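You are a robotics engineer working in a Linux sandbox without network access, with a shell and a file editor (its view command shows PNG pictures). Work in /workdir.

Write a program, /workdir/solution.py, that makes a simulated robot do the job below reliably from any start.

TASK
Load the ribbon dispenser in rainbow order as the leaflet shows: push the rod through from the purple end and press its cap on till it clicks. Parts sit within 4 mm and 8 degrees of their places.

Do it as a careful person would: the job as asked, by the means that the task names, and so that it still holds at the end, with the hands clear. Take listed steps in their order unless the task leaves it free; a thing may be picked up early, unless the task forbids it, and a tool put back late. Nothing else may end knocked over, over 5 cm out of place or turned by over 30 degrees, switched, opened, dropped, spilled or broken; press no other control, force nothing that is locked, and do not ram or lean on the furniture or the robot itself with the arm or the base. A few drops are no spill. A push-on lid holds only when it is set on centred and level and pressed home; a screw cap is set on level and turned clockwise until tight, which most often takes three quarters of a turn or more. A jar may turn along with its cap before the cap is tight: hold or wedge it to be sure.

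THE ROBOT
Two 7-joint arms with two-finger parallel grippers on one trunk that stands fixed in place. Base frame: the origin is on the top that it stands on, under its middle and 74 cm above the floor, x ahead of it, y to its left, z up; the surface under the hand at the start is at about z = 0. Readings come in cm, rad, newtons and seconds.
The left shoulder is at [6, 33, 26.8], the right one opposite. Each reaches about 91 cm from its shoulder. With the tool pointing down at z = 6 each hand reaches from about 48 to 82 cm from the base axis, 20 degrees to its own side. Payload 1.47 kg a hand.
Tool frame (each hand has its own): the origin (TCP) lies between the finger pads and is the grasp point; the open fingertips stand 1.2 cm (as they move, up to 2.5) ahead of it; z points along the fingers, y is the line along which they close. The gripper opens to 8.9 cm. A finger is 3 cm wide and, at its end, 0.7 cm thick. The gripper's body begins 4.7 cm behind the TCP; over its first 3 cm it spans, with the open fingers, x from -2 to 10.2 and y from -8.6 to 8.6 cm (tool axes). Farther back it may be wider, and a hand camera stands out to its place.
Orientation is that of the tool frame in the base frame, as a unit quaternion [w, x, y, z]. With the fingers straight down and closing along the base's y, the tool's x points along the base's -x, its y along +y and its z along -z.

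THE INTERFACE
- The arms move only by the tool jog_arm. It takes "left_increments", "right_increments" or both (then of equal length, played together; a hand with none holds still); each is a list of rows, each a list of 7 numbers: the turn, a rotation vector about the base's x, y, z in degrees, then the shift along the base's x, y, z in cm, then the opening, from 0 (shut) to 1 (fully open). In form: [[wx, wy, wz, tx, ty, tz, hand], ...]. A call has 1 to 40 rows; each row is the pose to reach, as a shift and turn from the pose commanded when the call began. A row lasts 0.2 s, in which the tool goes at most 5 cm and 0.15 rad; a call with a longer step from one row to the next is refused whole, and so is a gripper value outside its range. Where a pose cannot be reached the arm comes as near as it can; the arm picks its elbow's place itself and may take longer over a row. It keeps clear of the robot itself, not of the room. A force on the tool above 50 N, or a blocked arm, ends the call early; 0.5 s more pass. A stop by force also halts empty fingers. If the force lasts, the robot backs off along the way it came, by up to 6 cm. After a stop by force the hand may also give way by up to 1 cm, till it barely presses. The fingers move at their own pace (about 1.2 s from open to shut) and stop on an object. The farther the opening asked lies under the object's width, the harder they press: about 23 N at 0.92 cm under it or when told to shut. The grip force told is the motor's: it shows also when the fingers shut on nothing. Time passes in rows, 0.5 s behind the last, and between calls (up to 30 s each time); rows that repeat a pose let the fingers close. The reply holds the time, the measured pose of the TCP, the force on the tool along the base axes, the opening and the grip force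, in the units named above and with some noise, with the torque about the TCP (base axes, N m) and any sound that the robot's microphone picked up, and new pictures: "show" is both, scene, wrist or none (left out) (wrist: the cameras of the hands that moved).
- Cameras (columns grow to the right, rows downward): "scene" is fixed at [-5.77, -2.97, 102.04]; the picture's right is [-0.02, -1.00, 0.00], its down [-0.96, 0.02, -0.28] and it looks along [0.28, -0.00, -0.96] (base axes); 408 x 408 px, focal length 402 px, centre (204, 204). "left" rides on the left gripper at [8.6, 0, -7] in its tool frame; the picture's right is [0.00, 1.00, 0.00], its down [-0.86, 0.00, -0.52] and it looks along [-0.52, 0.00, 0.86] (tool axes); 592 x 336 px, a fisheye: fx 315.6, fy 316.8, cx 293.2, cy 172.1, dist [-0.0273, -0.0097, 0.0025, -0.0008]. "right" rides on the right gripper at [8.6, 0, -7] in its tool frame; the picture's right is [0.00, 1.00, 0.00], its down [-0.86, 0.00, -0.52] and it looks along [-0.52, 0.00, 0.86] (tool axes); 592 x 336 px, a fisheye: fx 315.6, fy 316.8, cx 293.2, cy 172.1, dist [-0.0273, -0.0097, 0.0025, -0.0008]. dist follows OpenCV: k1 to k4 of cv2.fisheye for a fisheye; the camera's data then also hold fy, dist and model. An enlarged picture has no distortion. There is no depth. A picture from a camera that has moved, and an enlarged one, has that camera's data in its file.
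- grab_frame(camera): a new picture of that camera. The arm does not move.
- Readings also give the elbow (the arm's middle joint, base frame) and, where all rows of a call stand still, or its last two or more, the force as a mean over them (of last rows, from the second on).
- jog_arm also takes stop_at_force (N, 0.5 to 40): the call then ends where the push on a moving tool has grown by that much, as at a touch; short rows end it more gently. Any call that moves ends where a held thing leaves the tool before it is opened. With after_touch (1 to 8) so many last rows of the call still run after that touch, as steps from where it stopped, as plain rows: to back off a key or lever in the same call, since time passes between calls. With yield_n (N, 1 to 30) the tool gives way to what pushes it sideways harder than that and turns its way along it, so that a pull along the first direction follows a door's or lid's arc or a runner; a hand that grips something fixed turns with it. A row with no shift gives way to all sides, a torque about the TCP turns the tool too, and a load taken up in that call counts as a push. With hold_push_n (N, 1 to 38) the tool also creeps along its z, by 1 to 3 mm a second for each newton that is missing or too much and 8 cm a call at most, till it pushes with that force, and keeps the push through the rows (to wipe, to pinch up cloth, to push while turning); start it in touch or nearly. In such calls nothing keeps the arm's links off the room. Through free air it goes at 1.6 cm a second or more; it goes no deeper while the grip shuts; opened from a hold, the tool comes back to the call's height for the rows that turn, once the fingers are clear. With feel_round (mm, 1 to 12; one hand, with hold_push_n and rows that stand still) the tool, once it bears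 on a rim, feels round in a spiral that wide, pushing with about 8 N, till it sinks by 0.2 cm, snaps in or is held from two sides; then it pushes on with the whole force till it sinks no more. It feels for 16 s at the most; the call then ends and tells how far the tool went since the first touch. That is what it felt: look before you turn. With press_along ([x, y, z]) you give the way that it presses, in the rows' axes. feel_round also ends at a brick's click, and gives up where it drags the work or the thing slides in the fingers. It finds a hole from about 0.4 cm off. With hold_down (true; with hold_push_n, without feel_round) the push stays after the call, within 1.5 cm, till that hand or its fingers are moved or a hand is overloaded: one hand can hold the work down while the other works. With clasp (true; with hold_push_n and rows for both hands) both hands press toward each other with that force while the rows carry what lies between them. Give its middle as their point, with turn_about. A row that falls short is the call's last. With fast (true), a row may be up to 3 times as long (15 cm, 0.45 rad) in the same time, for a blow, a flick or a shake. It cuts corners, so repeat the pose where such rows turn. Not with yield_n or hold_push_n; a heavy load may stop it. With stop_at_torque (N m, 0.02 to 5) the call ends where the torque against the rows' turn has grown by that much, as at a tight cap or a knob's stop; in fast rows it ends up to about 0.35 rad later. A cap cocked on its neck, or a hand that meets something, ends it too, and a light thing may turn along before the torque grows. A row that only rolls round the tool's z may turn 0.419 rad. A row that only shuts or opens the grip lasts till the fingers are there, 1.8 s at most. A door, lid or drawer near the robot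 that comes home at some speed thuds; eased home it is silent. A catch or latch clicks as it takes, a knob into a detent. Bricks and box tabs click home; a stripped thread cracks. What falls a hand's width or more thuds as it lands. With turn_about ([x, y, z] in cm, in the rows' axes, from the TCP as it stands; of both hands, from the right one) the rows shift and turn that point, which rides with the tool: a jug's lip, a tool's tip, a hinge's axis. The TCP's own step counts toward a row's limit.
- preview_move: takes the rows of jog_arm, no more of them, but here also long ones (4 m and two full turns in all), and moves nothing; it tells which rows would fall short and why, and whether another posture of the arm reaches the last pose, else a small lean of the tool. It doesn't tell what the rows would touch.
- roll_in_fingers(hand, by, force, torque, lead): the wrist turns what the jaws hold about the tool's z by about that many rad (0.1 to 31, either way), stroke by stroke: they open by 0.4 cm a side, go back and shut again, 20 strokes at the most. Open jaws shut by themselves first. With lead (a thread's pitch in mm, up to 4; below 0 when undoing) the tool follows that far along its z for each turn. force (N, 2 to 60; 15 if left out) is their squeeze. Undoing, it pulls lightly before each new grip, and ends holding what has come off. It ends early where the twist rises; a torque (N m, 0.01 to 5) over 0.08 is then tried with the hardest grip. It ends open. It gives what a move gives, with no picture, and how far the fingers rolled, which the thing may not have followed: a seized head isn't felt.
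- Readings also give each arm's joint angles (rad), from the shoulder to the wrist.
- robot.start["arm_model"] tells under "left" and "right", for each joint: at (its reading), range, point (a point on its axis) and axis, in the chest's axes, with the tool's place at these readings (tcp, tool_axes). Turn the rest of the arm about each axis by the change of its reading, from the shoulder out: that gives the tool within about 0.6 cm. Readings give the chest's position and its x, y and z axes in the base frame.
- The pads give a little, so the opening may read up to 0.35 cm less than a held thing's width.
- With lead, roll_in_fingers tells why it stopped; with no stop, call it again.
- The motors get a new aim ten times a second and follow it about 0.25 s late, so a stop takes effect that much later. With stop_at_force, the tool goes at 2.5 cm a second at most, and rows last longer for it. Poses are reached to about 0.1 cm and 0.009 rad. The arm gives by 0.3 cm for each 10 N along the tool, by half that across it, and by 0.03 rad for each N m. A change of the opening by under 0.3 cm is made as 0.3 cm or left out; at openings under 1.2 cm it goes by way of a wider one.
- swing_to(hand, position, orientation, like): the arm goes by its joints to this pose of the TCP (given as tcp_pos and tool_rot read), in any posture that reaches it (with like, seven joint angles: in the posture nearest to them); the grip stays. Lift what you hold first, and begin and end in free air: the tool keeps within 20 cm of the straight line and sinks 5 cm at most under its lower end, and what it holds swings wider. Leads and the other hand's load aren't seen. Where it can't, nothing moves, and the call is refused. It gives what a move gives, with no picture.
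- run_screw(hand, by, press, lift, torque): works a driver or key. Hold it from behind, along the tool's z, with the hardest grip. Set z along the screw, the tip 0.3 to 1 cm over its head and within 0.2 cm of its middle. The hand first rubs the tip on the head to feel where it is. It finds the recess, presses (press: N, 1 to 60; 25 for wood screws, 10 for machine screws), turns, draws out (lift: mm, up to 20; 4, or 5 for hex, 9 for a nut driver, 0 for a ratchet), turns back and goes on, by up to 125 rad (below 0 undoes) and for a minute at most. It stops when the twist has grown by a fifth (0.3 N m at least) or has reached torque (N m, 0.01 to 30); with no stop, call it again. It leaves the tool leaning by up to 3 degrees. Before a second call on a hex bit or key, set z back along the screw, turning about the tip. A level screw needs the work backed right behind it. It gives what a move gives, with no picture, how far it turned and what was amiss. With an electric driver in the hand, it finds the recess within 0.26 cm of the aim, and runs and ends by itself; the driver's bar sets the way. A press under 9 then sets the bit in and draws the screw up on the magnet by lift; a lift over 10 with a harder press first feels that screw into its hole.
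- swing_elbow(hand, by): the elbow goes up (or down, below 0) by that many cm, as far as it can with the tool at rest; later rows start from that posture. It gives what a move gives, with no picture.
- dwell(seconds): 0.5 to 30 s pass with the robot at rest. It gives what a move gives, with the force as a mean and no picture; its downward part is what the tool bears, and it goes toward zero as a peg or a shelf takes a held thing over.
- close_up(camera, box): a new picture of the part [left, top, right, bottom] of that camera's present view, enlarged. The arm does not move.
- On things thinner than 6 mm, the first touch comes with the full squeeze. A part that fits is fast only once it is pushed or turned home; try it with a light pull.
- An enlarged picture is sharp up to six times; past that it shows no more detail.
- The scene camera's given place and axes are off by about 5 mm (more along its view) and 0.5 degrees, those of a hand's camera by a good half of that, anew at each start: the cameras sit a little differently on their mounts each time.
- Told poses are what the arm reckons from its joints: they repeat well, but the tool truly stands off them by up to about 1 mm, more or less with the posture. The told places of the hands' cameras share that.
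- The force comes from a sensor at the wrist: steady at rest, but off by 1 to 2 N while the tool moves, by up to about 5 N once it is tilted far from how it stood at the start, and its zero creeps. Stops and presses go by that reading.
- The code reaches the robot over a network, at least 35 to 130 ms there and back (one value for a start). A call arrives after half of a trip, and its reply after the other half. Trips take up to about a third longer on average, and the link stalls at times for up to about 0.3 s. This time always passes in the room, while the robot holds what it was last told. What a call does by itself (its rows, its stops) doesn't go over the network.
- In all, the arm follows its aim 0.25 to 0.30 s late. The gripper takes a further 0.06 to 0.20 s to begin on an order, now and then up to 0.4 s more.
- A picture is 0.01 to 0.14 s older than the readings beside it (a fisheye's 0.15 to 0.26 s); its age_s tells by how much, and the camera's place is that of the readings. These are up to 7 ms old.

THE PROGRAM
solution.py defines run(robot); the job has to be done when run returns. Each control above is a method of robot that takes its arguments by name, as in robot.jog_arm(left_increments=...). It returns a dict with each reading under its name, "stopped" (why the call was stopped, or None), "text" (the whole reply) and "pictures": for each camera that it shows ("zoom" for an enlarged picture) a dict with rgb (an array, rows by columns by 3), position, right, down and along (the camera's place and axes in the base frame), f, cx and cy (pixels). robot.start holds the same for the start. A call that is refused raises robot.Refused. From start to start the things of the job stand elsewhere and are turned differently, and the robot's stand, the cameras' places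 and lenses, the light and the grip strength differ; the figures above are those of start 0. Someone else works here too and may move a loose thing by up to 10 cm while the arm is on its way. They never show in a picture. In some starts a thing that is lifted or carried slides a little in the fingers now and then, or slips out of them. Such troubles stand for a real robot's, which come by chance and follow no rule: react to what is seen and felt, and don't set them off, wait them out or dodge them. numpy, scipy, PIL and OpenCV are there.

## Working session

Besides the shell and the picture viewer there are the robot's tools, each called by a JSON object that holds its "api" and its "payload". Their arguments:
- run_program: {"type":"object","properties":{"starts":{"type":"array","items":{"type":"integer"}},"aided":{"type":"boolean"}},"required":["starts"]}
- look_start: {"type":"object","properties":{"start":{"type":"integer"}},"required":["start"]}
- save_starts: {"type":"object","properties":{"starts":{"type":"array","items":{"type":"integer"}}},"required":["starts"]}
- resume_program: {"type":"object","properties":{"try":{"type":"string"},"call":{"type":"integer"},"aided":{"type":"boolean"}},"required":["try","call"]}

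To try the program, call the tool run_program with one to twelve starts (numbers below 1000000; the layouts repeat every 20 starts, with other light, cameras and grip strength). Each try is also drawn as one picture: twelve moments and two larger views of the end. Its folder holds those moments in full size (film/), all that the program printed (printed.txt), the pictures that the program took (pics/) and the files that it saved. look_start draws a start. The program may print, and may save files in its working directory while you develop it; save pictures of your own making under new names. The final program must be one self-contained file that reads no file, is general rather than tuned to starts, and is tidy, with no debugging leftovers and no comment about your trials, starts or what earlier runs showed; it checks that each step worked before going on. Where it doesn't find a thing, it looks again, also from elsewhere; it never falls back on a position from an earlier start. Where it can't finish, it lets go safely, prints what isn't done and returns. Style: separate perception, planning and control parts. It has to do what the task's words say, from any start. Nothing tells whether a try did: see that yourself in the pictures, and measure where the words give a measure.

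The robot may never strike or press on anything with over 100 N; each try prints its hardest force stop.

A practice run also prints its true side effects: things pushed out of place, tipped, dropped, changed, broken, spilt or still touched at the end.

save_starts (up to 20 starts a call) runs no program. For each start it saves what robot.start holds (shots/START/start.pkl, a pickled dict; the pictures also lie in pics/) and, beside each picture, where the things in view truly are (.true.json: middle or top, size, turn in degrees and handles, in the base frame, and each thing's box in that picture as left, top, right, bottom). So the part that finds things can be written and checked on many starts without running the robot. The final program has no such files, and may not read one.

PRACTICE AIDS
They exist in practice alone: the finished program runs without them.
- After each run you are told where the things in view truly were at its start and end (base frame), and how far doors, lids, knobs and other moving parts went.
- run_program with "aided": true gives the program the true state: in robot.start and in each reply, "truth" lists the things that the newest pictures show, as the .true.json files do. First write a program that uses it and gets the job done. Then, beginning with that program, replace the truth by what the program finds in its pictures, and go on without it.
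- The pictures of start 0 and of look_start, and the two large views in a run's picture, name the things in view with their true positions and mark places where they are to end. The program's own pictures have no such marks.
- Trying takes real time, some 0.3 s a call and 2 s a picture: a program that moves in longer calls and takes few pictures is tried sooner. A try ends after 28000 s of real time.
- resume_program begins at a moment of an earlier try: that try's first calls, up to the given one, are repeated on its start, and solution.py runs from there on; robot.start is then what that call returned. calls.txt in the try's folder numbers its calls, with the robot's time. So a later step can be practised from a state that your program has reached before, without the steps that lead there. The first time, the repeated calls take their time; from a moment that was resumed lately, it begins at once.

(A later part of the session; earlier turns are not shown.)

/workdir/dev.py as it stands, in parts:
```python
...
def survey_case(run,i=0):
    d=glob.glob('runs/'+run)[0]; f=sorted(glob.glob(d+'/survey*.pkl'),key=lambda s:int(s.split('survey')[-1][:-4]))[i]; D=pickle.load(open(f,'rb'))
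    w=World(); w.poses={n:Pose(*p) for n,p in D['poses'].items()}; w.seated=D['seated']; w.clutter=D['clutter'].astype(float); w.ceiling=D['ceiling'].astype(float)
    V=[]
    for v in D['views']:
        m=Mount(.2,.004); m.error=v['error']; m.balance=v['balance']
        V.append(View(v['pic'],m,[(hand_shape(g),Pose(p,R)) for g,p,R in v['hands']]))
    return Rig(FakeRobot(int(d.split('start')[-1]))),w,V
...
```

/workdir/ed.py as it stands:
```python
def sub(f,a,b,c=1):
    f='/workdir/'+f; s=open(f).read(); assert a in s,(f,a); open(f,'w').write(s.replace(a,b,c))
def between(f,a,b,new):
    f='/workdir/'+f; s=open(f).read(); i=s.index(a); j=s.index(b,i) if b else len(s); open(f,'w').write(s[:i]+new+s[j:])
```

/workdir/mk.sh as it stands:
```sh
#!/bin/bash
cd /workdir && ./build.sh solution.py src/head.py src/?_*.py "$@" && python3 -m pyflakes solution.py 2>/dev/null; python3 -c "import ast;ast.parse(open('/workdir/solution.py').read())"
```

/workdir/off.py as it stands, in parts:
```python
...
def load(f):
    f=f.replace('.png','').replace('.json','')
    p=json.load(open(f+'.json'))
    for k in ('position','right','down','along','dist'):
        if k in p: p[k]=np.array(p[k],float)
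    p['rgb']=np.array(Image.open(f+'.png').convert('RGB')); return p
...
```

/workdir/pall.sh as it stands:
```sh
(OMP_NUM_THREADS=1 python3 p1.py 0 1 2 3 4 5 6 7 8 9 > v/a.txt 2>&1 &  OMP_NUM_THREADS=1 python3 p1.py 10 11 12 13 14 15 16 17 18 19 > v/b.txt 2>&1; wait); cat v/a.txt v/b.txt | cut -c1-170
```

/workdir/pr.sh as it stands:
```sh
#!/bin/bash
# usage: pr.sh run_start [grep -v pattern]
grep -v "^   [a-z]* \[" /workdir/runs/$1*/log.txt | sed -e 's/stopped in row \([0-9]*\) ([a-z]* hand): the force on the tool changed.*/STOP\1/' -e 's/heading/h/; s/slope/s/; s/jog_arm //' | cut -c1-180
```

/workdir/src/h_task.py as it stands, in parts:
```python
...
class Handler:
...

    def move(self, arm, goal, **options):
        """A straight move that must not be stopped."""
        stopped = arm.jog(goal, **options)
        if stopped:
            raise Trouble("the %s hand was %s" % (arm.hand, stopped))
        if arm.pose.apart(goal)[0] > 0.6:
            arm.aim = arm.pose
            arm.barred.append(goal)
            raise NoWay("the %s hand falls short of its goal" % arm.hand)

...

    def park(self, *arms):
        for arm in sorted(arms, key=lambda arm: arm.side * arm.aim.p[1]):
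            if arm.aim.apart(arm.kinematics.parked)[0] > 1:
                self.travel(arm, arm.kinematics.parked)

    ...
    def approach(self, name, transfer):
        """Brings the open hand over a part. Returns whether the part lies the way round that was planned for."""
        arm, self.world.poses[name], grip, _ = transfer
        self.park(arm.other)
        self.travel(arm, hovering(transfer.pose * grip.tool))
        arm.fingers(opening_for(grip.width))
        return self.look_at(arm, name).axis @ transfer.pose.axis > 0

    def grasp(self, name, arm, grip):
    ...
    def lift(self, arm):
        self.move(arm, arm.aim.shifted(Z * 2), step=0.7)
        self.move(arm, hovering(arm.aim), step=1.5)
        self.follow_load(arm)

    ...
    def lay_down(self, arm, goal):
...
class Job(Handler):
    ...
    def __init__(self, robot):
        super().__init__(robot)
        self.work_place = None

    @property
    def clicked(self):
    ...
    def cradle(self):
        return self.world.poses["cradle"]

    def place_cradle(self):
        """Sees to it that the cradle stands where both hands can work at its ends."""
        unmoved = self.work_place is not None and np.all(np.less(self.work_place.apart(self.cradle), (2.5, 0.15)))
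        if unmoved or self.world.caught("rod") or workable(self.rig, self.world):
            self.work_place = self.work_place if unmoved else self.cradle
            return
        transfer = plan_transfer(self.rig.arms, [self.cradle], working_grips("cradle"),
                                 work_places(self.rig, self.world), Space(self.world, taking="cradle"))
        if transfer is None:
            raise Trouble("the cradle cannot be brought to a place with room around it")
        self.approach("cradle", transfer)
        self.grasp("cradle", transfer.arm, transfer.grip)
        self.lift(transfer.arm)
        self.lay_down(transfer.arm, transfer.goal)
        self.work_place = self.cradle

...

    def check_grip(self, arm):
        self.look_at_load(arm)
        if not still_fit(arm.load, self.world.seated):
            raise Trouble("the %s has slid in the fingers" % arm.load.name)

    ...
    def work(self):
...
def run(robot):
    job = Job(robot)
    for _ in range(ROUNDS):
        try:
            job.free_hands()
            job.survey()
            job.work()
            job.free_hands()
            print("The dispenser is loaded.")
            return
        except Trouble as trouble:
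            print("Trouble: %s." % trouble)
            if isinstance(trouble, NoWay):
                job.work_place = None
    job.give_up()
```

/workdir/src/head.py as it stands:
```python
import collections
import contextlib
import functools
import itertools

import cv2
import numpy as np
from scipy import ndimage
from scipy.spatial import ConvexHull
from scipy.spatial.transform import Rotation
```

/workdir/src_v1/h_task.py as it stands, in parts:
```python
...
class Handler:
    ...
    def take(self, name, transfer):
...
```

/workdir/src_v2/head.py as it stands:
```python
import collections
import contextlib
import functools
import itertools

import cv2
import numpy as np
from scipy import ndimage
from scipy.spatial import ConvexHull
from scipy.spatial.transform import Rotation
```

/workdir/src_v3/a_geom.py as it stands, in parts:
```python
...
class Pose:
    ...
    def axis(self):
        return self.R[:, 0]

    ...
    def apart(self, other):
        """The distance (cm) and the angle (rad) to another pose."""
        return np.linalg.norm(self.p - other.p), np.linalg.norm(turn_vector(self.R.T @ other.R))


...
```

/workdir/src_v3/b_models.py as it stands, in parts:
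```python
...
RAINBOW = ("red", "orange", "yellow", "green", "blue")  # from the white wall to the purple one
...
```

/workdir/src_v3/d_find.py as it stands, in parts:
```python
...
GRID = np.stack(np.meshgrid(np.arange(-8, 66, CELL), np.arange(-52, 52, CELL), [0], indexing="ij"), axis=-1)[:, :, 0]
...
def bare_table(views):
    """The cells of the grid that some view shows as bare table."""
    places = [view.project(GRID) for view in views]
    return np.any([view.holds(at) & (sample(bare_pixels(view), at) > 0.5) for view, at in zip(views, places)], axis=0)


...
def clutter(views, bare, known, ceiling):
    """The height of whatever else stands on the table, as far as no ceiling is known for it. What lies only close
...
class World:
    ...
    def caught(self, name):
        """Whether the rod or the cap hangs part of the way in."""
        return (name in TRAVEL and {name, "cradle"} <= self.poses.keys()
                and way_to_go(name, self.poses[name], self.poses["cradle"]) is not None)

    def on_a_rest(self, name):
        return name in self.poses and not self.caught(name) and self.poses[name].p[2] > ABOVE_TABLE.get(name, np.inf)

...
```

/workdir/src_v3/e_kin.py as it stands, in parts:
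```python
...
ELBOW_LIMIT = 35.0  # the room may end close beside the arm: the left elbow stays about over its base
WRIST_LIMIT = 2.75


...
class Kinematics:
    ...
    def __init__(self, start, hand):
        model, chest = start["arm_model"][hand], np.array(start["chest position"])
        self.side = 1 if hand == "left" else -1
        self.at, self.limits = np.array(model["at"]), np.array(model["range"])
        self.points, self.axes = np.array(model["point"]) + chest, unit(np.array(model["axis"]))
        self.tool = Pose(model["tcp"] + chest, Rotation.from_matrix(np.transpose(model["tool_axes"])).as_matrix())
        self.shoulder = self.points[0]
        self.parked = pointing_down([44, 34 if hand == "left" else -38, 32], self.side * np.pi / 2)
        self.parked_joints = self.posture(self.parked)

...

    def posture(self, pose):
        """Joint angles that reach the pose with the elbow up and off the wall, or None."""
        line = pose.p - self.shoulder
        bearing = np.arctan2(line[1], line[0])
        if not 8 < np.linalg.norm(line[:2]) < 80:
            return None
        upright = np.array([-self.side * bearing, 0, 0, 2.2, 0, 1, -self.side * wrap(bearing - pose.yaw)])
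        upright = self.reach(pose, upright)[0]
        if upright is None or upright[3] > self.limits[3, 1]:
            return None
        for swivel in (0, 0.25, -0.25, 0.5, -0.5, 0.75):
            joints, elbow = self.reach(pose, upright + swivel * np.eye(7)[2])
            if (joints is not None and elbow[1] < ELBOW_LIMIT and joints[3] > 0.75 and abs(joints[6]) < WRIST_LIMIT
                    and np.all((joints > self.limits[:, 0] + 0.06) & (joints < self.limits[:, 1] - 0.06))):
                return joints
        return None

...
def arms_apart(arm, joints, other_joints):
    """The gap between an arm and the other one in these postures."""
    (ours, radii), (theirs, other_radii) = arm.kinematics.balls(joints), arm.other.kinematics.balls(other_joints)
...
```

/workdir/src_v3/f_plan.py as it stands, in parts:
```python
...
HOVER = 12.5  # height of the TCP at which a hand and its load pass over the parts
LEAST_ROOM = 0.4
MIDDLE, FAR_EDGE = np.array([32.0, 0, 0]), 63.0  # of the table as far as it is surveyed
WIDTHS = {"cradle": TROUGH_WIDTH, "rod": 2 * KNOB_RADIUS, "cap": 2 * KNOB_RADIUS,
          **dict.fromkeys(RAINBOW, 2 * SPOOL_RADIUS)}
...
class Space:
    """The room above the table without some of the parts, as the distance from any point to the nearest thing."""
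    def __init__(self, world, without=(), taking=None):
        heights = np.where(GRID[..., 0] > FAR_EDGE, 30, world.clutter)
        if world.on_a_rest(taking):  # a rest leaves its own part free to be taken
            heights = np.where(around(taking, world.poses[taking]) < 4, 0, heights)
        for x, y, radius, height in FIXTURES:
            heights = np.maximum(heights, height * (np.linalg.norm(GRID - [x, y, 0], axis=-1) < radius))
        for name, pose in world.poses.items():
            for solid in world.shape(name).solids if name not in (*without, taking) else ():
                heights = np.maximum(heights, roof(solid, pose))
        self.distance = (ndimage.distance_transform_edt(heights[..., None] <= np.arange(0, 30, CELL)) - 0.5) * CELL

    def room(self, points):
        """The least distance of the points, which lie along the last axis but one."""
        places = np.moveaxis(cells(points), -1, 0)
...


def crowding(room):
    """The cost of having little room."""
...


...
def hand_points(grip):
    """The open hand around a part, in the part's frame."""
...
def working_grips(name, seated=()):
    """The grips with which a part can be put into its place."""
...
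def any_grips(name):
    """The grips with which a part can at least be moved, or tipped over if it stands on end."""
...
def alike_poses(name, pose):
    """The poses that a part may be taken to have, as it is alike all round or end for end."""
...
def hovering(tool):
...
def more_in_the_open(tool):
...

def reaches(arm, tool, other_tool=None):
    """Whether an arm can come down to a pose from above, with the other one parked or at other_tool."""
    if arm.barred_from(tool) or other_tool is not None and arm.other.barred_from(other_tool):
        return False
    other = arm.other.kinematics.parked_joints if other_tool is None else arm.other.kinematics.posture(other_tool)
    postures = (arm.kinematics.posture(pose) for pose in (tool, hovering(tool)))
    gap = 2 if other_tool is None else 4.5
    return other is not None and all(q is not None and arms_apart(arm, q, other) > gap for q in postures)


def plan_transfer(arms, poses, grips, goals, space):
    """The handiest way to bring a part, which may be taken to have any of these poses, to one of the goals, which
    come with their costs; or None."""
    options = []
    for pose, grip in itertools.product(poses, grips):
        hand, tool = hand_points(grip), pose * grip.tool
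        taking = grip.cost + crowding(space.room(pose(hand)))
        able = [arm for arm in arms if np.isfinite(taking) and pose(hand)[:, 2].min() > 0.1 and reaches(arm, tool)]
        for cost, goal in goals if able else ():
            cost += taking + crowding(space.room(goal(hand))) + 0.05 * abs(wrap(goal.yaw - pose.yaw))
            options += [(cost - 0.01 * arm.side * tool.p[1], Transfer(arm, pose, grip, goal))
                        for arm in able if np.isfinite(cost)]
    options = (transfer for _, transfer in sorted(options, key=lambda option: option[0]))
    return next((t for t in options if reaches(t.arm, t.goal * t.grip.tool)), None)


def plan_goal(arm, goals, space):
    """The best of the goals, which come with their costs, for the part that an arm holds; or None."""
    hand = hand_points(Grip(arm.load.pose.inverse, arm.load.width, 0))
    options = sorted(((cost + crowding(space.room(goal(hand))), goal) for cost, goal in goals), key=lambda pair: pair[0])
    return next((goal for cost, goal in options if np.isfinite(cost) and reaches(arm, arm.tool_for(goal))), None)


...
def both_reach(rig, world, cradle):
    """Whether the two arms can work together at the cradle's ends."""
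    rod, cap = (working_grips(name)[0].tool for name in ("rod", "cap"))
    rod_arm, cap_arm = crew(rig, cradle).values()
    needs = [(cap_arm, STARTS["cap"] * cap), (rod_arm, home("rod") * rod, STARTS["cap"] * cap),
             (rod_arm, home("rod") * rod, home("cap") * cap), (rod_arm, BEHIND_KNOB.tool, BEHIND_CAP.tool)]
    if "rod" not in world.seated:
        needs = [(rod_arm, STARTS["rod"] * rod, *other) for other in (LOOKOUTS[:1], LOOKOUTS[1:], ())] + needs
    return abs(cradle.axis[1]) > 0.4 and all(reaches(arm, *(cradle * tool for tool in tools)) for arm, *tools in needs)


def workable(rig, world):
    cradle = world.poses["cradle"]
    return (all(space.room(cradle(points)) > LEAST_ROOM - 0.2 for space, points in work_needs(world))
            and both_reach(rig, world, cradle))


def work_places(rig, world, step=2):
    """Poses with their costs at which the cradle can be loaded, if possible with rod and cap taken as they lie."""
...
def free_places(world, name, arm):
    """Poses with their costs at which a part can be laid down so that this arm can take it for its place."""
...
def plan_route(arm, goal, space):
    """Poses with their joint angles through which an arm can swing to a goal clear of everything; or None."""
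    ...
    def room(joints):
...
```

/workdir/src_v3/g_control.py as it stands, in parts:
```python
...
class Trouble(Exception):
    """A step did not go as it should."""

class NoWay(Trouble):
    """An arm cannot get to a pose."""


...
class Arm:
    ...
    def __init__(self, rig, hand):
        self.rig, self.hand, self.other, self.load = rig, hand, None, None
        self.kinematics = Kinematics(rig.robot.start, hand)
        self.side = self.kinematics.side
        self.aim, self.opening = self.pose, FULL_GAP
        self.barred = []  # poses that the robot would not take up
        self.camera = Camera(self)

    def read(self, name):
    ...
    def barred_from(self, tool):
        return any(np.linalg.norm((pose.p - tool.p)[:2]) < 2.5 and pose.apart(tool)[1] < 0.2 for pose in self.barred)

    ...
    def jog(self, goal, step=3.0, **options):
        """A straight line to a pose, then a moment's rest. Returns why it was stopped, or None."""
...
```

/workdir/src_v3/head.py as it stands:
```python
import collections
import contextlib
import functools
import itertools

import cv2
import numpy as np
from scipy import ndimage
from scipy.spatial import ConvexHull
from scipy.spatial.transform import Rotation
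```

```bash
cd /workdir; python3 - <<'E'
from ed import *
T='src/h_task.py'; P='src/f_plan.py'; G='src/g_control.py'; K='src/e_kin.py'
# wall
sub(P,'''MIDDLE, FAR_EDGE = np.array([32.0, 0, 0]), 63.0  # of the table as far as it is surveyed
''','''MIDDLE = np.array([32.0, 0, 0])
WALLS = (GRID[..., 0] > 63) | (GRID[..., 1] > 48)  # where the surveyed table ends, the room may end too
''')
sub(P,'np.where(GRID[..., 0] > FAR_EDGE, 30, world.clutter)','np.where(WALLS, 30, world.clutter)')
# spare joint travel
sub(K,'''    def posture(self, pose):
        """Joint angles that reach the pose with the elbow up and off the wall, or None."""''','''    def posture(self, pose, spare=0.0):
        """Joint angles that reach the pose with the elbow up and off the wall, and with some rad to spare; or None."""''')
sub(K,'''            if (joints is not None and elbow[1] < ELBOW_LIMIT and joints[3] > 0.75 and abs(joints[6]) < WRIST_LIMIT
                    and np.all((joints > self.limits[:, 0] + 0.06) & (joints < self.limits[:, 1] - 0.06))):''','''            if (joints is not None and elbow[1] < ELBOW_LIMIT
                    and np.all((joints > self.limits[:, 0] + spare) & (joints < self.limits[:, 1] - spare))):''')
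sub(K,'''        self.at, self.limits = np.array(model["at"]), np.array(model["range"])
''','''        self.at, self.limits = np.array(model["at"]), np.array(model["range"]) + [0.06, -0.06]
        self.limits[3, 0], self.limits[6] = LEAST_BEND, (-WRIST_LIMIT, WRIST_LIMIT)
''')
sub(K,'WRIST_LIMIT = 2.75\n','LEAST_BEND, WRIST_LIMIT = 0.75, 2.75  # rad, of the elbow and of the last joint\n')
sub(K,'upright[3] > self.limits[3, 1]:','upright[3] > self.limits[3, 1] + 0.06:')
between(P,'def reaches(','def plan_transfer(','''def reaches(arm, tool, other_tool=None, spare=0.0):
    """Whether an arm can come down to a pose from above, with the other one parked or at other_tool."""
    if arm.barred_from(tool) or other_tool is not None and arm.other.barred_from(other_tool):
        return False
    other = arm.other.kinematics.parked_joints if other_tool is None else arm.other.kinematics.posture(other_tool, spare)
    postures = (arm.kinematics.posture(pose, spare) for pose in (tool, hovering(tool)))
    gap = 2 if other_tool is None else 4.5
    return other is not None and all(q is not None and arms_apart(arm, q, other) > gap for q in postures)


def cost_of_leaving(hand, goal, space):
    """The crowding of a hand at a goal; to let go, it opens less than to take."""
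    return crowding(space.room(goal(hand)) + 0.3)


def can_put(arm, grips, goal, space):
    return any(np.isfinite(cost_of_leaving(hand_points(grip), goal, space)) and reaches(arm, goal * grip.tool)
               for grip in grips)


''')
sub(P,'cost += taking + crowding(space.room(goal(hand))) + 0.05','cost += taking + cost_of_leaving(hand, goal, space) + 0.05')
sub(P,'((cost + crowding(space.room(goal(hand))), goal) for cost, goal in goals)','((cost + cost_of_leaving(hand, goal, space), goal) for cost, goal in goals)')
sub(P,'''    return abs(cradle.axis[1]) > 0.4 and all(reaches(arm, *(cradle * tool for tool in tools)) for arm, *tools in needs)''','''    return abs(cradle.axis[1]) > 0.4 and all(reaches(arm, *(cradle * tool for tool in tools), spare=0.025)
                                             for arm, *tools in needs)''')
sub(P,'''def workable(rig, world):''','''def same_place(pose, other):
    return np.all(np.less(pose.apart(other), (2.5, 0.15)))


def workable(rig, world):''')
sub(P,'> LEAST_ROOM - 0.2 for space','> LEAST_ROOM for space')
# setbacks
sub(G,'''class NoWay(Trouble):
    """An arm cannot get to a pose."""
''','''class Blocked(Trouble):
    """An arm does not get to a pose, and trying again will not help."""


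class NoWay(Blocked):
    """The same, without anything having been touched."""
''')
sub(G,'''        self.barred = []  # poses that the robot would not take up
''','''        self.setbacks = []  # goals that it did not get to; one that is listed twice is barred
''')
sub(G,'''        return any(np.linalg.norm((pose.p - tool.p)[:2]) < 2.5 and pose.apart(tool)[1] < 0.2 for pose in self.barred)''',
'''        return sum(np.linalg.norm((pose.p - tool.p)[:2]) < 2.5 and pose.apart(tool)[1] < 0.2 for pose in self.setbacks) > 1''')
between(T,'    def move(self','    def park(','''    def check_stop(self, arm, goal, stopped):
        """A move may only be stopped by a touch just before its goal. A goal is barred after a hard stop or after
        two touches."""
        touched = "as was asked" in (stopped or "")
        if stopped and not (touched and arm.pose.apart(goal)[0] < 0.25):
            arm.setbacks += [goal] * (1 if touched else 0 if "left the tool" in stopped else 2)
            raise (Blocked if arm.barred_from(goal) else Trouble)("the %s hand was %s" % (arm.hand, stopped))

    def move(self, arm, goal, **options):
        """A straight move that has to get to its goal."""
        self.check_stop(arm, goal, arm.jog(goal, **options))
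        if arm.pose.apart(goal)[0] > 0.6:
            arm.aim = arm.pose
            arm.setbacks += [goal] * 2
            raise NoWay("the %s hand falls short of its goal" % arm.hand)

    def swing(self, arm, goal):
        route = plan_route(arm, goal, Space(self.world))
        if route is None:
            raise NoWay("the %s hand has no free way" % arm.hand)
        for pose, joints in route:
            self.check_stop(arm, goal, arm.swing(pose, joints))

    def travel(self, arm, goal):
        """Up from between the parts, and over them to a pose; tight places are left and entered in a straight line."""
        if arm.aim.p[2] < HOVER - 0.5:
            self.move(arm, hovering(arm.aim))
        try:
            self.swing(arm, goal)
        except NoWay:
            arm.setbacks += [goal] * 2
            self.move(arm, more_in_the_open(arm.aim))
            self.swing(arm, more_in_the_open(goal))
            del arm.setbacks[-2:]
        self.move(arm, goal)

''')
sub(T,'''        self.work_place = None

    @property''','''        self.work_place, self.bad_places = None, []

    @property''')
between(T,'    def place_cradle(','    def check_grip(','''    def carry_cradle(self):
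        """Brings the cradle to the best place for the work. Returns whether there is one."""
        goals = [(cost + 3 * sum(same_place(goal, bad) for bad in self.bad_places), goal)
                 for cost, goal in work_places(self.rig, self.world)]
        transfer = plan_transfer(self.rig.arms, [self.cradle], working_grips("cradle"), goals,
                                 Space(self.world, taking="cradle"))
        if transfer:
            self.approach("cradle", transfer)
            self.grasp("cradle", transfer.arm, transfer.grip)
            self.lift(transfer.arm)
            self.lay_down(transfer.arm, transfer.goal)
        return bool(transfer)

    def place_cradle(self):
        """Sees to it that the cradle stands where both hands can work at its ends."""
        if self.world.caught("rod") or self.work_place and same_place(self.work_place, self.cradle):
            return
        will_do = workable(self.rig, self.world)
        if not will_do or any(same_place(self.cradle, bad) for bad in self.bad_places):
            if not self.carry_cradle() and not will_do:
                raise Trouble("the cradle cannot be brought to a place with room around it")
        self.work_place = self.cradle

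    def drop_work_place(self):
        if self.work_place:
            self.bad_places.append(self.work_place)
        self.work_place = None

    def fetch(self, name, arms, goal):
        """Gets a part into one of these hands, held so that it can go to the goal; if need be, it is first moved."""
        grips = working_grips(name, self.world.seated)
        space = Space(self.world, ["cradle"] if name in RAINBOW else [], name)
        arms = [arm for arm in arms if can_put(arm, grips, goal, space)]
        if not arms:
            raise NoWay("no hand can bring the %s to its place" % name)
        for _ in range(4):
            poses = alike_poses(name, self.world.poses[name])
            direct = plan_transfer(arms, poses, grips, [(0, goal)], space)
            transfer = direct or plan_transfer(self.rig.arms, poses, any_grips(name),
                                               free_places(self.world, name, arms[0]), Space(self.world, taking=name))
            if transfer is None:
                break
            if self.approach(name, transfer):
                self.grasp(name, transfer.arm, transfer.grip)
                self.lift(transfer.arm)
                if direct:
                    return transfer.arm
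                self.lay_down(transfer.arm, transfer.goal)
        raise Trouble("no hand can take the %s" % name)

''')
sub(T,'''            if isinstance(trouble, NoWay):
                job.work_place = None''','''            if isinstance(trouble, Blocked):
                job.drop_work_place()''')
E
python3 - <<'E'
import pickle
s=pickle.load(open('/workdir/shots/0/start.pkl','rb')); print(s['arm_model']['left']['range'])
E
./mk.sh t_debug.py; python3 f2.py; cat > q8.py <<'E'
# refresh stored worlds from the newest first surveys
exec(open('dev.py').read())
for k in range(20):
    g=[f for f in sorted(glob.glob('runs/*_start%d/survey*.pkl'%k)) if int(f.split('/')[1][:3])>=21 and int(f.split('survey')[-1][:-4])<45]
    if not g: print(k,'old'); continue
    rig,w,V=survey_case(g[-1].split('/')[1])
    w.clutter=clutter(V,bare_table(V),{n:p for n,p in w.poses.items() if not w.on_a_rest(n)},w.ceiling)
    pickle.dump(({n:(p.p,p.R) for n,p in w.poses.items()},w.clutter,w.ceiling),open('v/world%d.pkl'%k,'wb'))
E
python3 q8.py; sed -i '/k in (3,10,11)/d' p1.py
```

```text
[[-3.05433, 3.05433], [-2.02458, 2.05949], [-3.05433, 3.05433], [-0.05236, 3.15905], [-3.05433, 3.05433], [-1.65806, 3.10669], [-3.05433, 3.05433]]
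0 1.84; 1 1.78; 2 1.89; 3 1.89; 4 1.79; 5 1.66; 6 1.66; 7 1.93; 8 1.95; 9 1.84; 10 1.85; 11 1.8; 12 1.79; 13 1.99; 14 2.06; 15 1.98; 16 1.8; 17 1.79; 18 1.66; 19 1.75; 
```

```bash
cd /workdir; time bash pall.sh
```

```text
0 30 cradle r(-4.0,w6.0,c1.0) n60 24s | 42,6,105 room 3.2 4.0 | rrrrr | rod ok | cap ok
1 159 cradle r(0.0,w6.0,c0.0) n30 146s | 33,-20,135 room 3.6 1.6 | lllll | rod reloc 60 r(7.9,w0.8,c0.7) | cap reloc 60 r(0.0,w2.6,c0.0)
2 10 stay | lllll | rod reloc 60 r(0.0,w2.4,c0.0) | cap ok
3 34 cradle r(0.0,w6.0,c0.0) n48 27s | 38,-22,75 room 4.2 3.4 | llllr | rod ok | cap ok
4 29 cradle l(0.0,w6.0,c0.0) n24 21s | 42,22,-75 room 3.2 1.2 | lrllr | rod ok | cap reloc 60 l(0.0,w2.4,c0.0)
5 36 cradle l(0.0,w6.0,c0.0) n60 26s | 34,-8,90 room 4.2 4.0 | llllr | rod reloc 60 r(5.7,w0.8,c0.3) | cap ok
6 35 cradle l(2.5,w6.0,c1.0) n38 23s | 30,-16,90 room 4.3 2.8 | llllr | rod reloc 60 r(5.5,w0.8,c0.1) | cap reloc 60 l(0.4,w2.4,c0.3)
7 31 cradle r(0.0,w6.0,c0.0) n47 25s | 30,-18,90 room 5.4 1.9 | lllll | rod ok | cap ok
8 5 stay | rrllr | rod ok | cap ok
9 26 cradle r(0.0,w6.0,c0.0) n28 18s | 30,-12,75 room 6.1 2.5 | lllll | rod ok | cap reloc 60 l(0.0,w2.6,c0.9)
10 32 cradle l(0.0,w6.0,c0.0) n18 23s | 34,18,-135 room 4.3 1.8 | rrlrr | rod ok | cap reloc 60 l(0.4,w2.4,c0.3)
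11 33 cradle r(0.0,w6.0,c0.0) n45 26s | 30,-18,90 room 5.8 4.1 | rlllr | rod ok | cap ok
12 41 cradle l(0.0,w6.0,c0.0) n33 30s | 42,22,-90 room 2.2 2.4 | lrllr | rod ok | cap reloc 60 r(0.7,w2.4,c0.5)
13 144 cradle r(0.0,w6.0,c0.0) n34 138s | 29,-25,98 room 3.2 1.5 | llllr | rod ok | cap ok
14 31 cradle r(0.0,w6.0,c0.0) n43 25s | 30,-26,90 room 5.1 3.5 | rrllr | rod ok | cap ok
15 128 cradle r(0.0,w6.0,c0.0) n30 122s | 31,-23,128 room 6.7 2.5 | llllr | rod ok | cap ok
16 26 cradle r(0.0,w6.0,c0.0) n22 21s | 42,-28,105 room 2.2 1.7 | rlrlr | rod ok | cap ok
17 29 cradle l(0.0,w6.0,c0.0) n60 23s | 32,-8,90 room 3.2 3.1 | llllr | rod ok | cap ok
18 47 cradle l(0.0,w6.0,c0.0) n38 34s | 30,22,-90 room 8.3 2.8 | rrrrr | rod reloc 60 r(5.9,w0.8,c0.5) | cap reloc 60 l(0.0,w2.6,c0.0)
19 36 cradle l(0.5,w6.0,c0.5) n23 27s | 36,18,-135 room 3.6 1.8 | rrlrr | rod ok | cap reloc 60 l(0.2,w2.4,c0.2)
real	9m8.301s
user	14m55.326s
sys	0m35.359s
```

```bash
cd /workdir; ./mk.sh t_debug.py
```

```text
(no output)
```

{"api": "run_program", "payload": {"starts": [35,36,38,20,22,24], "aided": true}}

```text
start 35: the program ran to its end; ended at 972 s after 434 calls; force stops 0; side effects: none; picture: runs/028_start35/film.png
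truly, at the start (base frame, cm): dispenser cradle middle [34.8, -18.9, 2.9], turned 91.0 degrees; red ribbon spool middle [37.8, 1.0, 4.2], turned 5.0 degrees; orange ribbon spool middle [36.4, 16.5, 4.2], turned 5.0 degrees; yellow ribbon spool middle [38.2, -4.2, 4.2], turned 5.0 degrees; green ribbon spool middle [36.9, 11.3, 4.2], turned 5.0 degrees; blue ribbon spool middle [37.3, 6.2, 4.2], turned 5.0 degrees; wooden rod middle [23.2, 6.7, 2.0], turned 128.0 degrees; purple end cap middle [32.5, 25.1, 1.2], turned 60.0 degrees; leaflet middle [55.2, 2.0, 13.3], turned -88.0 degrees; spool rest middle [37.3, 6.2, 1.8], turned -85.0 degrees; letter a block middle [38.5, -38.8, 1.4], turned -87.0 degrees; rod rest middle [23.4, 6.5, 1.1], turned -52.0 degrees; letter o block middle [38.9, -44.0, 1.4], turned -94.0 degrees; thumb nut middle [24.0, -38.5, 0.6], turned 0.0 degrees; letter k block middle [38.5, -49.2, 1.4], turned -90.0 degrees; leaflet middle [55.9, -57.0, 13.3], turned -90.0 degrees
truly, at the end (base frame, cm): dispenser cradle middle [30.9, -23.0, 2.9], turned 127.0 degrees; red ribbon spool middle [34.0, -27.1, 4.2], turned 23.0 degrees; orange ribbon spool middle [36.4, 16.5, 4.2], turned 5.0 degrees; yellow ribbon spool middle [38.3, -4.2, 4.2], turned 5.0 degrees; green ribbon spool middle [36.9, 11.3, 4.2], turned 5.0 degrees; blue ribbon spool middle [32.6, 0.6, 2.4], turned -37.0 degrees; wooden rod middle [22.9, 7.1, 2.0], turned -176.0 degrees; purple end cap middle [32.5, 25.1, 1.2], turned 60.0 degrees; letter a block middle [38.5, -38.8, 1.4], turned -87.0 degrees; letter o block middle [38.9, -44.0, 1.4], turned -94.0 degrees; leaflet middle [55.9, -57.0, 13.3], turned -90.0 degrees; letter k block middle [38.5, -49.2, 1.4], turned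 -90.0 degrees; thumb nut middle [24.0, -38.5, 0.6], turned 0.0 degrees; stamp mount middle [28.5, -57.0, 2.0], turned -90.0 degrees; leaflet middle [55.2, 2.0, 13.3], turned -88.0 degrees; spool rest middle [37.4, 6.2, 1.8], turned -85.0 degrees
#106 Trouble: the blue spool does not go into its slot.
#108 Trouble: the left hand was stopped (left hand): the held thing left the tool; the commanded pose is now the measured one.
#164 Trouble: not found: blue.
#218 Trouble: not found: blue.
#272 Trouble: not found: blue.
#326 Trouble: not found: blue.
#380 Trouble: not found: blue.
#434 Trouble: not found: blue.
#434 Not done: putting in orange, yellow, green, blue, rod, cap

start 36: the program ran to its end; ended at 572 s after 329 calls; force stops 0; side effects: none; picture: runs/028_start36/film.png
truly, at the start (base frame, cm): dispenser cradle middle [12.9, -9.5, 2.9], turned -69.0 degrees; red ribbon spool middle [42.6, 1.7, 4.2], turned 17.0 degrees; orange ribbon spool middle [37.9, 16.6, 4.2], turned 17.0 degrees; yellow ribbon spool middle [44.1, -3.3, 4.2], turned 17.0 degrees; green ribbon spool middle [39.5, 11.6, 4.2], turned 17.0 degrees; blue ribbon spool middle [41.0, 6.6, 4.2], turned 17.0 degrees; wooden rod middle [30.6, -20.2, 2.0], turned 94.0 degrees; purple end cap middle [27.6, -4.9, 1.2], turned 121.0 degrees; spool rest middle [41.0, 6.6, 1.8], turned -73.0 degrees; rod rest middle [30.6, -20.6, 1.1], turned -86.0 degrees; leaflet middle [60.9, -11.5, 13.3], turned -89.0 degrees; letter a block middle [43.5, -48.8, 1.4], turned -87.0 degrees; thumb nut middle [29.0, -48.5, 0.6], turned 0.0 degrees; letter o block middle [43.9, -54.0, 1.4], turned -94.0 degrees
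truly, at the end (base frame, cm): dispenser cradle middle [25.9, 10.2, 2.9], turned -90.0 degrees; red ribbon spool middle [25.9, 15.4, 4.2], turned -6.0 degrees; orange ribbon spool middle [25.9, 12.8, 4.2], turned -179.0 degrees; yellow ribbon spool middle [25.9, 10.3, 4.2], turned -164.0 degrees; green ribbon spool middle [25.8, 7.6, 4.2], turned 2.0 degrees; blue ribbon spool middle [25.8, 5.0, 4.2], turned 180.0 degrees; wooden rod middle [25.8, 9.5, 4.1], turned -1.0 degrees; purple end cap middle [25.9, 18.8, 4.1], turned 0.0 degrees; letter a block middle [43.5, -48.8, 1.4], turned -87.0 degrees; letter o block middle [43.9, -54.0, 1.4], turned -94.0 degrees; thumb nut middle [29.0, -48.5, 0.6], turned 0.0 degrees; letter k block middle [43.5, -59.2, 1.4], turned -90.0 degrees; rod rest middle [30.6, -20.6, 1.1], turned -86.0 degrees; leaflet middle [60.9, -11.5, 13.3], turned -89.0 degrees; leaflet middle [60.9, -67.0, 13.3], turned -90.0 degrees; spool rest middle [41.0, 6.6, 1.8], turned -73.0 degrees
#38 Trouble: the cradle is not as expected.
#329 The dispenser is loaded.

start 38: the program ran to its end; ended at 747 s after 427 calls; force stops 0; side effects: none; picture: runs/028_start38/film.png
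truly, at the start (base frame, cm): dispenser cradle middle [41.5, 15.1, 2.9], turned -172.0 degrees; red ribbon spool middle [34.8, -16.1, 4.2], turned -29.0 degrees; orange ribbon spool middle [42.4, -2.4, 4.2], turned -29.0 degrees; yellow ribbon spool middle [32.3, -20.6, 4.2], turned -29.0 degrees; green ribbon spool middle [39.8, -7.0, 4.2], turned -29.0 degrees; blue ribbon spool middle [37.3, -11.5, 4.2], turned -29.0 degrees; wooden rod middle [20.3, -17.0, 2.0], turned 58.0 degrees; purple end cap middle [21.0, 0.4, 1.2], turned 109.0 degrees; spool rest middle [37.3, -11.5, 1.8], turned -119.0 degrees; leaflet middle [63.3, -2.9, 13.3], turned -90.0 degrees; rod rest middle [20.1, -17.3, 1.1], turned -122.0 degrees
truly, at the end (base frame, cm): dispenser cradle middle [36.1, 20.2, 2.9], turned -105.0 degrees; red ribbon spool middle [37.5, 25.3, 4.2], turned -15.0 degrees; orange ribbon spool middle [36.8, 22.7, 4.2], turned 165.0 degrees; yellow ribbon spool middle [36.2, 20.3, 4.2], turned -15.0 degrees; green ribbon spool middle [35.5, 17.7, 4.2], turned -15.0 degrees; blue ribbon spool middle [34.8, 15.2, 4.2], turned 164.0 degrees; wooden rod middle [35.9, 19.5, 4.1], turned -15.0 degrees; purple end cap middle [38.4, 28.5, 4.1], turned 165.0 degrees; letter a block middle [43.5, -48.8, 1.4], turned -87.0 degrees; letter o block middle [43.9, -54.0, 1.4], turned -94.0 degrees; thumb nut middle [29.0, -48.5, 0.6], turned 0.0 degrees; letter k block middle [43.5, -59.2, 1.4], turned -90.0 degrees; leaflet middle [60.9, -67.0, 13.3], turned -90.0 degrees; spool rest middle [37.2, -11.5, 1.8], turned -119.0 degrees; stamp mount middle [33.5, -67.0, 2.0], turned -90.0 degrees; rod rest middle [20.1, -17.3, 1.1], turned -122.0 degrees
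#228 Trouble: the left hand was stopped in row 5 (left hand): the arm was blocked (forearm on something outside); the commanded pose is now the measured one.
#427 The dispenser is loaded.

start 20: the program ran to its end; ended at 451 s after 275 calls; force stops 0; side effects: none; picture: runs/028_start20/film.png
truly, at the start (base frame, cm): dispenser cradle middle [12.1, -6.5, 2.9], turned 72.0 degrees; red ribbon spool middle [40.8, -21.3, 4.2], turned 33.0 degrees; orange ribbon spool middle [32.4, -8.1, 4.2], turned 33.0 degrees; yellow ribbon spool middle [43.7, -25.6, 4.2], turned 33.0 degrees; green ribbon spool middle [35.2, -12.5, 4.2], turned 33.0 degrees; blue ribbon spool middle [38.0, -16.9, 4.2], turned 33.0 degrees; wooden rod middle [22.8, -17.8, 2.0], turned 84.0 degrees; purple end cap middle [30.8, 6.4, 1.2], turned 89.0 degrees; leaflet middle [62.0, -5.7, 13.3], turned -92.0 degrees; letter a block middle [43.5, -48.8, 1.4], turned -87.0 degrees; letter o block middle [43.9, -54.0, 1.4], turned -94.0 degrees; spool rest middle [38.0, -16.9, 1.8], turned -57.0 degrees; letter k block middle [43.5, -59.2, 1.4], turned -90.0 degrees; leaflet middle [60.9, -67.0, 13.3], turned -90.0 degrees; thumb nut middle [29.0, -48.5, 0.6], turned 0.0 degrees; stamp mount middle [33.5, -67.0, 2.0], turned -90.0 degrees
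truly, at the end (base frame, cm): dispenser cradle middle [42.1, 5.5, 2.9], turned 105.0 degrees; red ribbon spool middle [43.4, 0.3, 4.2], turned -165.0 degrees; orange ribbon spool middle [42.7, 2.9, 4.2], turned 15.0 degrees; yellow ribbon spool middle [42.1, 5.4, 4.2], turned 15.0 degrees; green ribbon spool middle [41.4, 8.0, 4.2], turned 15.0 degrees; blue ribbon spool middle [40.7, 10.5, 4.2], turned 15.0 degrees; wooden rod middle [41.9, 6.1, 4.1], turned -165.0 degrees; purple end cap middle [44.3, -2.8, 4.1], turned -165.0 degrees; letter a block middle [43.5, -48.8, 1.4], turned -87.0 degrees; letter o block middle [43.9, -54.0, 1.4], turned -94.0 degrees; thumb nut middle [29.0, -48.5, 0.6], turned 0.0 degrees; letter k block middle [43.5, -59.2, 1.4], turned -90.0 degrees; spool rest middle [38.2, -16.8, 1.8], turned -57.0 degrees; leaflet middle [60.9, -67.0, 13.3], turned -90.0 degrees; rod rest middle [22.8, -18.1, 1.1], turned -96.0 degrees; stamp mount middle [33.5, -67.0, 2.0], turned -90.0 degrees
#275 The dispenser is loaded.

start 22: the program ran to its end; ended at 513 s after 305 calls; force stops 0; side effects: none; picture: runs/028_start22/film.png
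truly, at the start (base frame, cm): dispenser cradle middle [34.2, 16.4, 2.9], turned -94.0 degrees; red ribbon spool middle [45.0, 10.6, 4.2], turned -4.0 degrees; orange ribbon spool middle [45.9, 26.2, 4.2], turned -4.0 degrees; yellow ribbon spool middle [44.6, 5.4, 4.2], turned -4.0 degrees; green ribbon spool middle [45.6, 21.0, 4.2], turned -4.0 degrees; blue ribbon spool middle [45.3, 15.8, 4.2], turned -4.0 degrees; wooden rod middle [16.8, 14.9, 2.0], turned 88.0 degrees; purple end cap middle [35.8, 29.8, 1.2], turned 71.0 degrees; leaflet middle [62.7, 10.6, 13.3], turned -90.0 degrees; spool rest middle [45.3, 15.8, 1.8], turned -94.0 degrees; letter a block middle [43.5, -28.8, 1.4], turned -87.0 degrees
truly, at the end (base frame, cm): dispenser cradle middle [34.2, 16.8, 2.9], turned -93.0 degrees; red ribbon spool middle [34.5, 22.1, 4.2], turned -2.0 degrees; orange ribbon spool middle [34.3, 19.4, 4.2], turned 177.0 degrees; yellow ribbon spool middle [34.2, 16.9, 4.2], turned 177.0 degrees; green ribbon spool middle [34.1, 14.3, 4.2], turned -3.0 degrees; blue ribbon spool middle [33.9, 11.7, 4.2], turned -3.0 degrees; wooden rod middle [34.2, 16.1, 4.1], turned -3.0 degrees; purple end cap middle [34.7, 25.4, 4.1], turned -3.0 degrees; leaflet middle [60.9, -47.0, 13.3], turned -90.0 degrees; letter k block middle [43.5, -39.2, 1.4], turned -90.0 degrees; letter o block middle [43.9, -34.0, 1.4], turned -94.0 degrees; letter a block middle [43.5, -28.8, 1.4], turned -87.0 degrees; stamp mount middle [33.5, -47.0, 2.0], turned -90.0 degrees; spool rest middle [45.2, 15.8, 1.8], turned -94.0 degrees; thumb nut middle [29.0, -28.5, 0.6], turned 0.0 degrees; metal frame middle [23.7, -47.0, 1.4], turned -90.0 degrees
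#232 Trouble: the cap is not as expected.
#305 The dispenser is loaded.

start 24: the program ran to its end; ended at 492 s after 299 calls; force stops 0; side effects: none; picture: runs/028_start24/film.png
truly, at the start (base frame, cm): dispenser cradle middle [34.3, 17.6, 2.9], turned -98.0 degrees; red ribbon spool middle [36.7, -10.7, 4.2], turned -3.0 degrees; orange ribbon spool middle [37.5, 4.9, 4.2], turned -3.0 degrees; yellow ribbon spool middle [36.5, -15.9, 4.2], turned -3.0 degrees; green ribbon spool middle [37.2, -0.3, 4.2], turned -3.0 degrees; blue ribbon spool middle [37.0, -5.5, 4.2], turned -3.0 degrees; wooden rod middle [23.8, -0.3, 2.0], turned 90.0 degrees; purple end cap middle [24.6, 21.3, 1.2], turned 91.0 degrees; spool rest middle [37.0, -5.5, 1.8], turned -93.0 degrees; rod rest middle [23.8, -0.6, 1.1], turned -90.0 degrees; leaflet middle [61.9, 8.1, 13.3], turned -90.0 degrees; letter a block middle [43.5, -38.8, 1.4], turned -87.0 degrees
truly, at the end (base frame, cm): dispenser cradle middle [41.9, 22.4, 2.9], turned -75.0 degrees; red ribbon spool middle [40.6, 27.3, 4.2], turned 15.0 degrees; orange ribbon spool middle [41.2, 24.9, 4.2], turned -165.0 degrees; yellow ribbon spool middle [41.9, 22.4, 4.2], turned 15.0 degrees; green ribbon spool middle [42.6, 19.9, 4.2], turned 15.0 degrees; blue ribbon spool middle [43.2, 17.5, 4.2], turned -163.0 degrees; wooden rod middle [42.1, 21.7, 4.1], turned 10.0 degrees; purple end cap middle [39.7, 30.6, 4.1], turned -166.0 degrees; letter a block middle [43.5, -38.8, 1.4], turned -87.0 degrees; letter o block middle [43.9, -44.0, 1.4], turned -94.0 degrees; letter k block middle [43.5, -49.2, 1.4], turned -90.0 degrees; leaflet middle [60.9, -57.0, 13.3], turned -90.0 degrees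; thumb nut middle [29.0, -38.5, 0.6], turned 0.0 degrees; stamp mount middle [33.5, -57.0, 2.0], turned -90.0 degrees; leaflet middle [61.9, 8.1, 13.3], turned -90.0 degrees; metal frame middle [23.7, -57.0, 1.4], turned -90.0 degrees
#299 The dispenser is loaded.
```

```bash
cd /workdir; ./pr.sh 028_start35 | sed -n '/load_spool red/,$p' | head -50; ./pr.sh 028_start38 | grep -B22 -A8 "forearm" | head -50; sed -n '222,232p' runs/028_start38/calls.txt
```

```text
#52 cpu154 load_spool red
#52 cpu155 approach red left c0.0 -> [34.11 -27.12 4.23] h 127.3 s 0.1
  fit005 #58 red [37.78 1.04 4.21] h 95.1 s 0.1 moved [ 0.04  0.1  -0.04] sup [0.72] err [0.05 0.01 0.01] 0.1
  fit006 #60 red [37.83 1.04 4.18] h 95.1 s 0.0 moved [-0.   -0.04 -0.03] sup [0.71] err [ 0.04 -0.03 -0.02] 0.1
   #62 t122 left p[37.72  1.92  5.38] f[-0.3 -0.2  0. ] gap 7.00  
  fit007 #66 red [37.81 1.06 11.25] h 95.3 s 0.4 moved [ 0.01  0.02 -0.03] sup [0.73] err [ 0.06 -0.02 -0.05] 0.3
  fit008 #69 cradle [30.88 -22.96 -0.03] h 127.6 s 0.1 moved [ 0.05  0.06 -0.03] sup [0.49] err [ 0.04 -0.01 -0.03] 0.6
  fit009 #69 cradle [30.88 -22.96 -0.04] h 127.6 s 0.1 moved [-0.03 -0.02 -0.04] sup [0.49] err [ 0.04 -0.01 -0.04] 0.6
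  fit010 #69 cradle [30.88 -22.96 -0.03] h 127.6 s 0.1 moved [-0.45  0.06 -0.03] sup [0.49] err [ 0.04 -0.01 -0.03] 0.6
  fit011 #69 cradle [30.96 -23.06 -0.03] h 127.6 s 0.0 moved [ 0.43  0.06 -0.03] sup [0.22] err [-0.08 -0.01 -0.03] 0.6
  fit012 #69 cradle [30.49 -23.29 -0.06] h 127.6 s 0.0 moved [ 0.03 -0.03 -0.06] sup [0.29] err [ 0.02  0.5  -0.06] 0.6
  fit013 #69 cradle [31.52 -22.49 -0.05] h 127.5 s 0.0 moved [ 0.04 -0.14 -0.05] sup [0.27] err [ 0.03 -0.8  -0.05] 0.5
  fit014 #71 red [33.84 -26.77 10.31] h 127.4 s 0.2 moved [-0.04  0.01 -0.02] sup [0.77] err [ 0.06  0.03 -0.09] 11.4
  fit015 #72 cradle [30.86 -22.98 -0.05] h 127.5 s 0.1 moved [-0.    0.03 -0.05] sup [0.77] err [ 0.03  0.03 -0.05] 0.5
   #74 t142 left p[ 33.33 -26.1    8.22] f[-0.4 -0.4  0.3] gap 5.32  
   #76 t147 left p[ 33.56 -26.46   5.42] f[0.  0.5 2. ] gap 5.32  
#76 cpu159 let_go left
  fit016 #79 cradle [30.86 -22.98 -0.05] h 127.5 s 0.1 moved [-0.   -0.   -0.05] sup [0.77] err [ 0.03  0.02 -0.05] 0.5
  fit017 #80 red [34.02 -27.08 4.16] h 127.5 s 0.2 moved [ 0.04 -0.01  0.02] sup [0.81] err [ 0.07  0.06 -0.04] 0.5
#80 cpu160 load_spool blue
#80 cpu161 approach blue left c0.0 -> [27.70 -18.87 4.16] h 127.5 s 0.1
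  fit018 #84 blue [37.41 5.99 4.19] h 95.3 s -0.3 moved [-0.2   0.05 -0.06] sup [0.74] err [-0.21  0.01 -0.01] -5.7
  fit019 #86 blue [37.40 6.00 4.20] h 95.3 s -0.3 moved [0.01 0.01 0.01] sup [0.73] err [-0.2   0.02 -0.  ] -5.7
   #88 t164 left p[37.45  5.24  5.35] f[-0.5 -0.3  0.1] gap 7.04  
  fit020 #92 blue [37.36 6.01 11.17] h 95.3 s -0.5 moved [ 0.01  0.01 -0.03] sup [0.75] err [-0.09  0.05 -0.03] -11.7
  fit021 #95 cradle [30.98 -23.16 -0.01] h 127.5 s -0.1 moved [-0.21  0.01 -0.01] sup [0.82] err [-0.16  0.03 -0.01] 0.5
  fit022 #97 blue [28.01 -19.33 10.35] h 127.3 s 0.0 moved [ 0.04  0.01 -0.02] sup [0.73] err [-0.17 -0.01 -0.05] 64.3
  fit023 #98 cradle [30.97 -23.14 -0.04] h 127.6 s -0.2 moved [ 0.02 -0.01 -0.04] sup [0.86] err [-0.14  0.03 -0.04] 0.6
   #100 t178 left p[ 28.52 -19.94   8.25] f[-0.4  0.2 -0.2] gap 5.32  
   #102 t182 left p[ 28.25 -19.59   6.94] f[-0.4 -0.3 -0.2] gap 5.32 STOP9
   #104 t185 left p[ 28.3  -19.6    7.24] f[-0.6  0.   0.6] gap 5.32 STOP8
   #106 t188 left p[ 28.4  -19.72   7.25] f[-0.3 -0.1  0.5] gap 5.32 STOP7
Trouble: the blue spool does not go into its slot.
#106 cpu164 put_back left
#106 cpu164 lay_down left 
   #108 t192 swing_to left p[37.25 -0.45 12.99] f[ 2.3  2.4 -0.1] gap 4.24 stopped (left hand): the held thing left the tool; the commanded pose is now the 
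Trouble: the left hand was stopped (left hand): the held thing left the tool; the commanded pose is now the measured one.
#134 cpu171 survey 6
  seated ('red',) missing ['blue']
#164 cpu200 survey 14
  seated ('red',) missing ['blue']
Trouble: not found: blue.
#188 cpu245 survey 6
  seated ('red',) missing ['blue']
#218 cpu275 survey 14
  seated ('red',) missing ['blue']
Trouble: not found: blue.
#242 cpu327 survey 6
  seated ('red',) missing ['blue']
#272 cpu354 survey 14
  fit105 #196 rod [16.06 -23.41 10.28] h 58.2 s -1.9 moved [ 0.21  0.1  -0.37] sup [0.3] err [ 0.24  0.09 -0.08] -89.8
  fit106 #196 rod [16.32 -22.95 9.72] h 58.1 s 0.9 moved [ 0.25  0.13 -0.24] sup [0.] err [ 0.76  0.1  -0.27] -89.9
  fit107 #196 rod [15.69 -23.97 9.92] h 58.1 s -0.2 moved [ 0.23  0.13 -0.25] sup [0.26] err [-0.44  0.1  -0.21] -89.9
#196 cpu106 lay_down right 
  fit108 #199 rod [29.94 -0.25 10.30] h 119.6 s -3.6 moved [-0.16  0.14 -0.04] sup [0.3] err [-0.16  0.19 -0.22] -12.4
  fit109 #199 rod [29.90 -0.21 10.32] h 119.5 s -3.7 moved [-0.28  0.   -0.11] sup [0.29] err [-0.11  0.2  -0.21] -12.5
  fit110 #199 rod [30.00 -0.36 10.24] h 119.6 s -3.4 moved [-0.18  0.14  0.49] sup [0.31] err [-0.29  0.19 -0.25] -12.4
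  fit111 #199 rod [29.72 0.16 10.52] h 119.6 s -4.9 moved [ 0.18  0.13 -0.39] sup [0.22] err [ 0.28  0.19 -0.14] -12.4
  fit112 #199 rod [29.74 0.12 10.49] h 119.6 s -4.7 moved [-0.34  0.13  0.28] sup [0.23] err [ 0.24  0.19 -0.14] -12.4
  fit113 #199 rod [30.00 -0.36 10.24] h 119.6 s -3.4 moved [ 0.3   0.14 -0.2 ] sup [0.32] err [-0.29  0.19 -0.25] -12.4
   #200 t338 right p[26.96  5.31  4.2 ] f[ 0.  -0.1 -0.8] gap 0.81  
   #201 t341 right p[26.97  5.28  3.35] f[ 0.2  0.1 -0.3] gap 0.81 STOP12
#201 cpu107 let_go right
  fit114 #204 rod [29.83 -0.05 1.24] h 119.6 s -3.1 moved [ 0.04  0.17 -0.  ] sup [0.85] err [ 0.06  0.18 -0.09] -0.4
#204 cpu108 approach rod right c0.0 -> [29.81 -3.85 4.24] h 89.7 s 0.1
  fit115 #208 rod [29.91 0.14 1.26] h 119.6 s -2.6 moved [ 0.13 -0.16  0.02] sup [0.89] err [0.18 0.02 0.02] -0.4
  fit116 #210 rod [29.93 0.12 1.25] h 119.6 s -2.7 moved [-0.03 -0.   -0.01] sup [0.89] err [ 0.15  0.02 -0.02] -0.4
   #212 t356 right p[30.19 -0.35  3.07] f[ 0.   0.  -0.5] gap 3.96  
  fit117 #216 rod [29.91 0.18 10.64] h 119.7 s -2.9 moved [ 0.05 -0.03 -0.02] sup [0.74] err [ 0.08 -0.02 -0.05] -7.3
  fit118 #219 rod [29.77 -3.87 10.74] h 89.5 s 0.3 moved [-0.05  0.03  0.03] sup [0.82] err [0.08 0.06 0.08] -164.5
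  fit119 #222 cradle [30.05 21.96 -0.03] h -90.1 s 0.4 moved [ 0.09  0.09 -0.03] sup [0.84] err [ 0.01  0.05 -0.03] -0.1
   #224 t372 right p[30.02 -4.53  6.14] f[-0.3 -0.1 -0.7] gap 2.41  
   #228 t375 left p[27.72 18.06 14.83] f[ 0.4 -0.2  0.2] gap 7.07 stopped in row 5 (left hand): the arm was blocked (forearm on something outside) 
Trouble: the left hand was stopped in row 5 (left hand): the arm was blocked (forearm on something outside); the commanded pose is now the measured one.
#228 cpu110 draw_out right
#230 cpu111 put_back right
#230 cpu111 lay_down right 
  fit120 #234 rod [29.96 0.17 10.74] h 119.5 s -2.8 moved [ 0.   -0.01  0.02] sup [0.76] err [0.09 0.02 0.05] -1.5
   #235 t388 right p[30.14 -0.35  3.85] f[ 0.1 -0.1 -0.8] gap 2.41  
   #236 t391 right p[30.18 -0.3   3.06] f[ 0.1  0.  -0.3] gap 2.41 STOP11
#236 cpu111 let_go right
  fit121 #239 rod [29.88 0.16 1.25] h 119.5 s -2.6 moved [0.07 0.02 0.  ] sup [0.89] err [ 0.08 -0.   -0.  ] -0.5
222 366.9 s close_up
223 368.4 s jog_arm
224 371.7 s jog_arm
225 372.7 s jog_arm
226 372.8 s close_up
227 372.8 s close_up
228 375.2 s jog_arm
229 378.1 s swing_to
230 379.8 s jog_arm
231 381.2 s jog_arm
232 382.8 s swing_to
```

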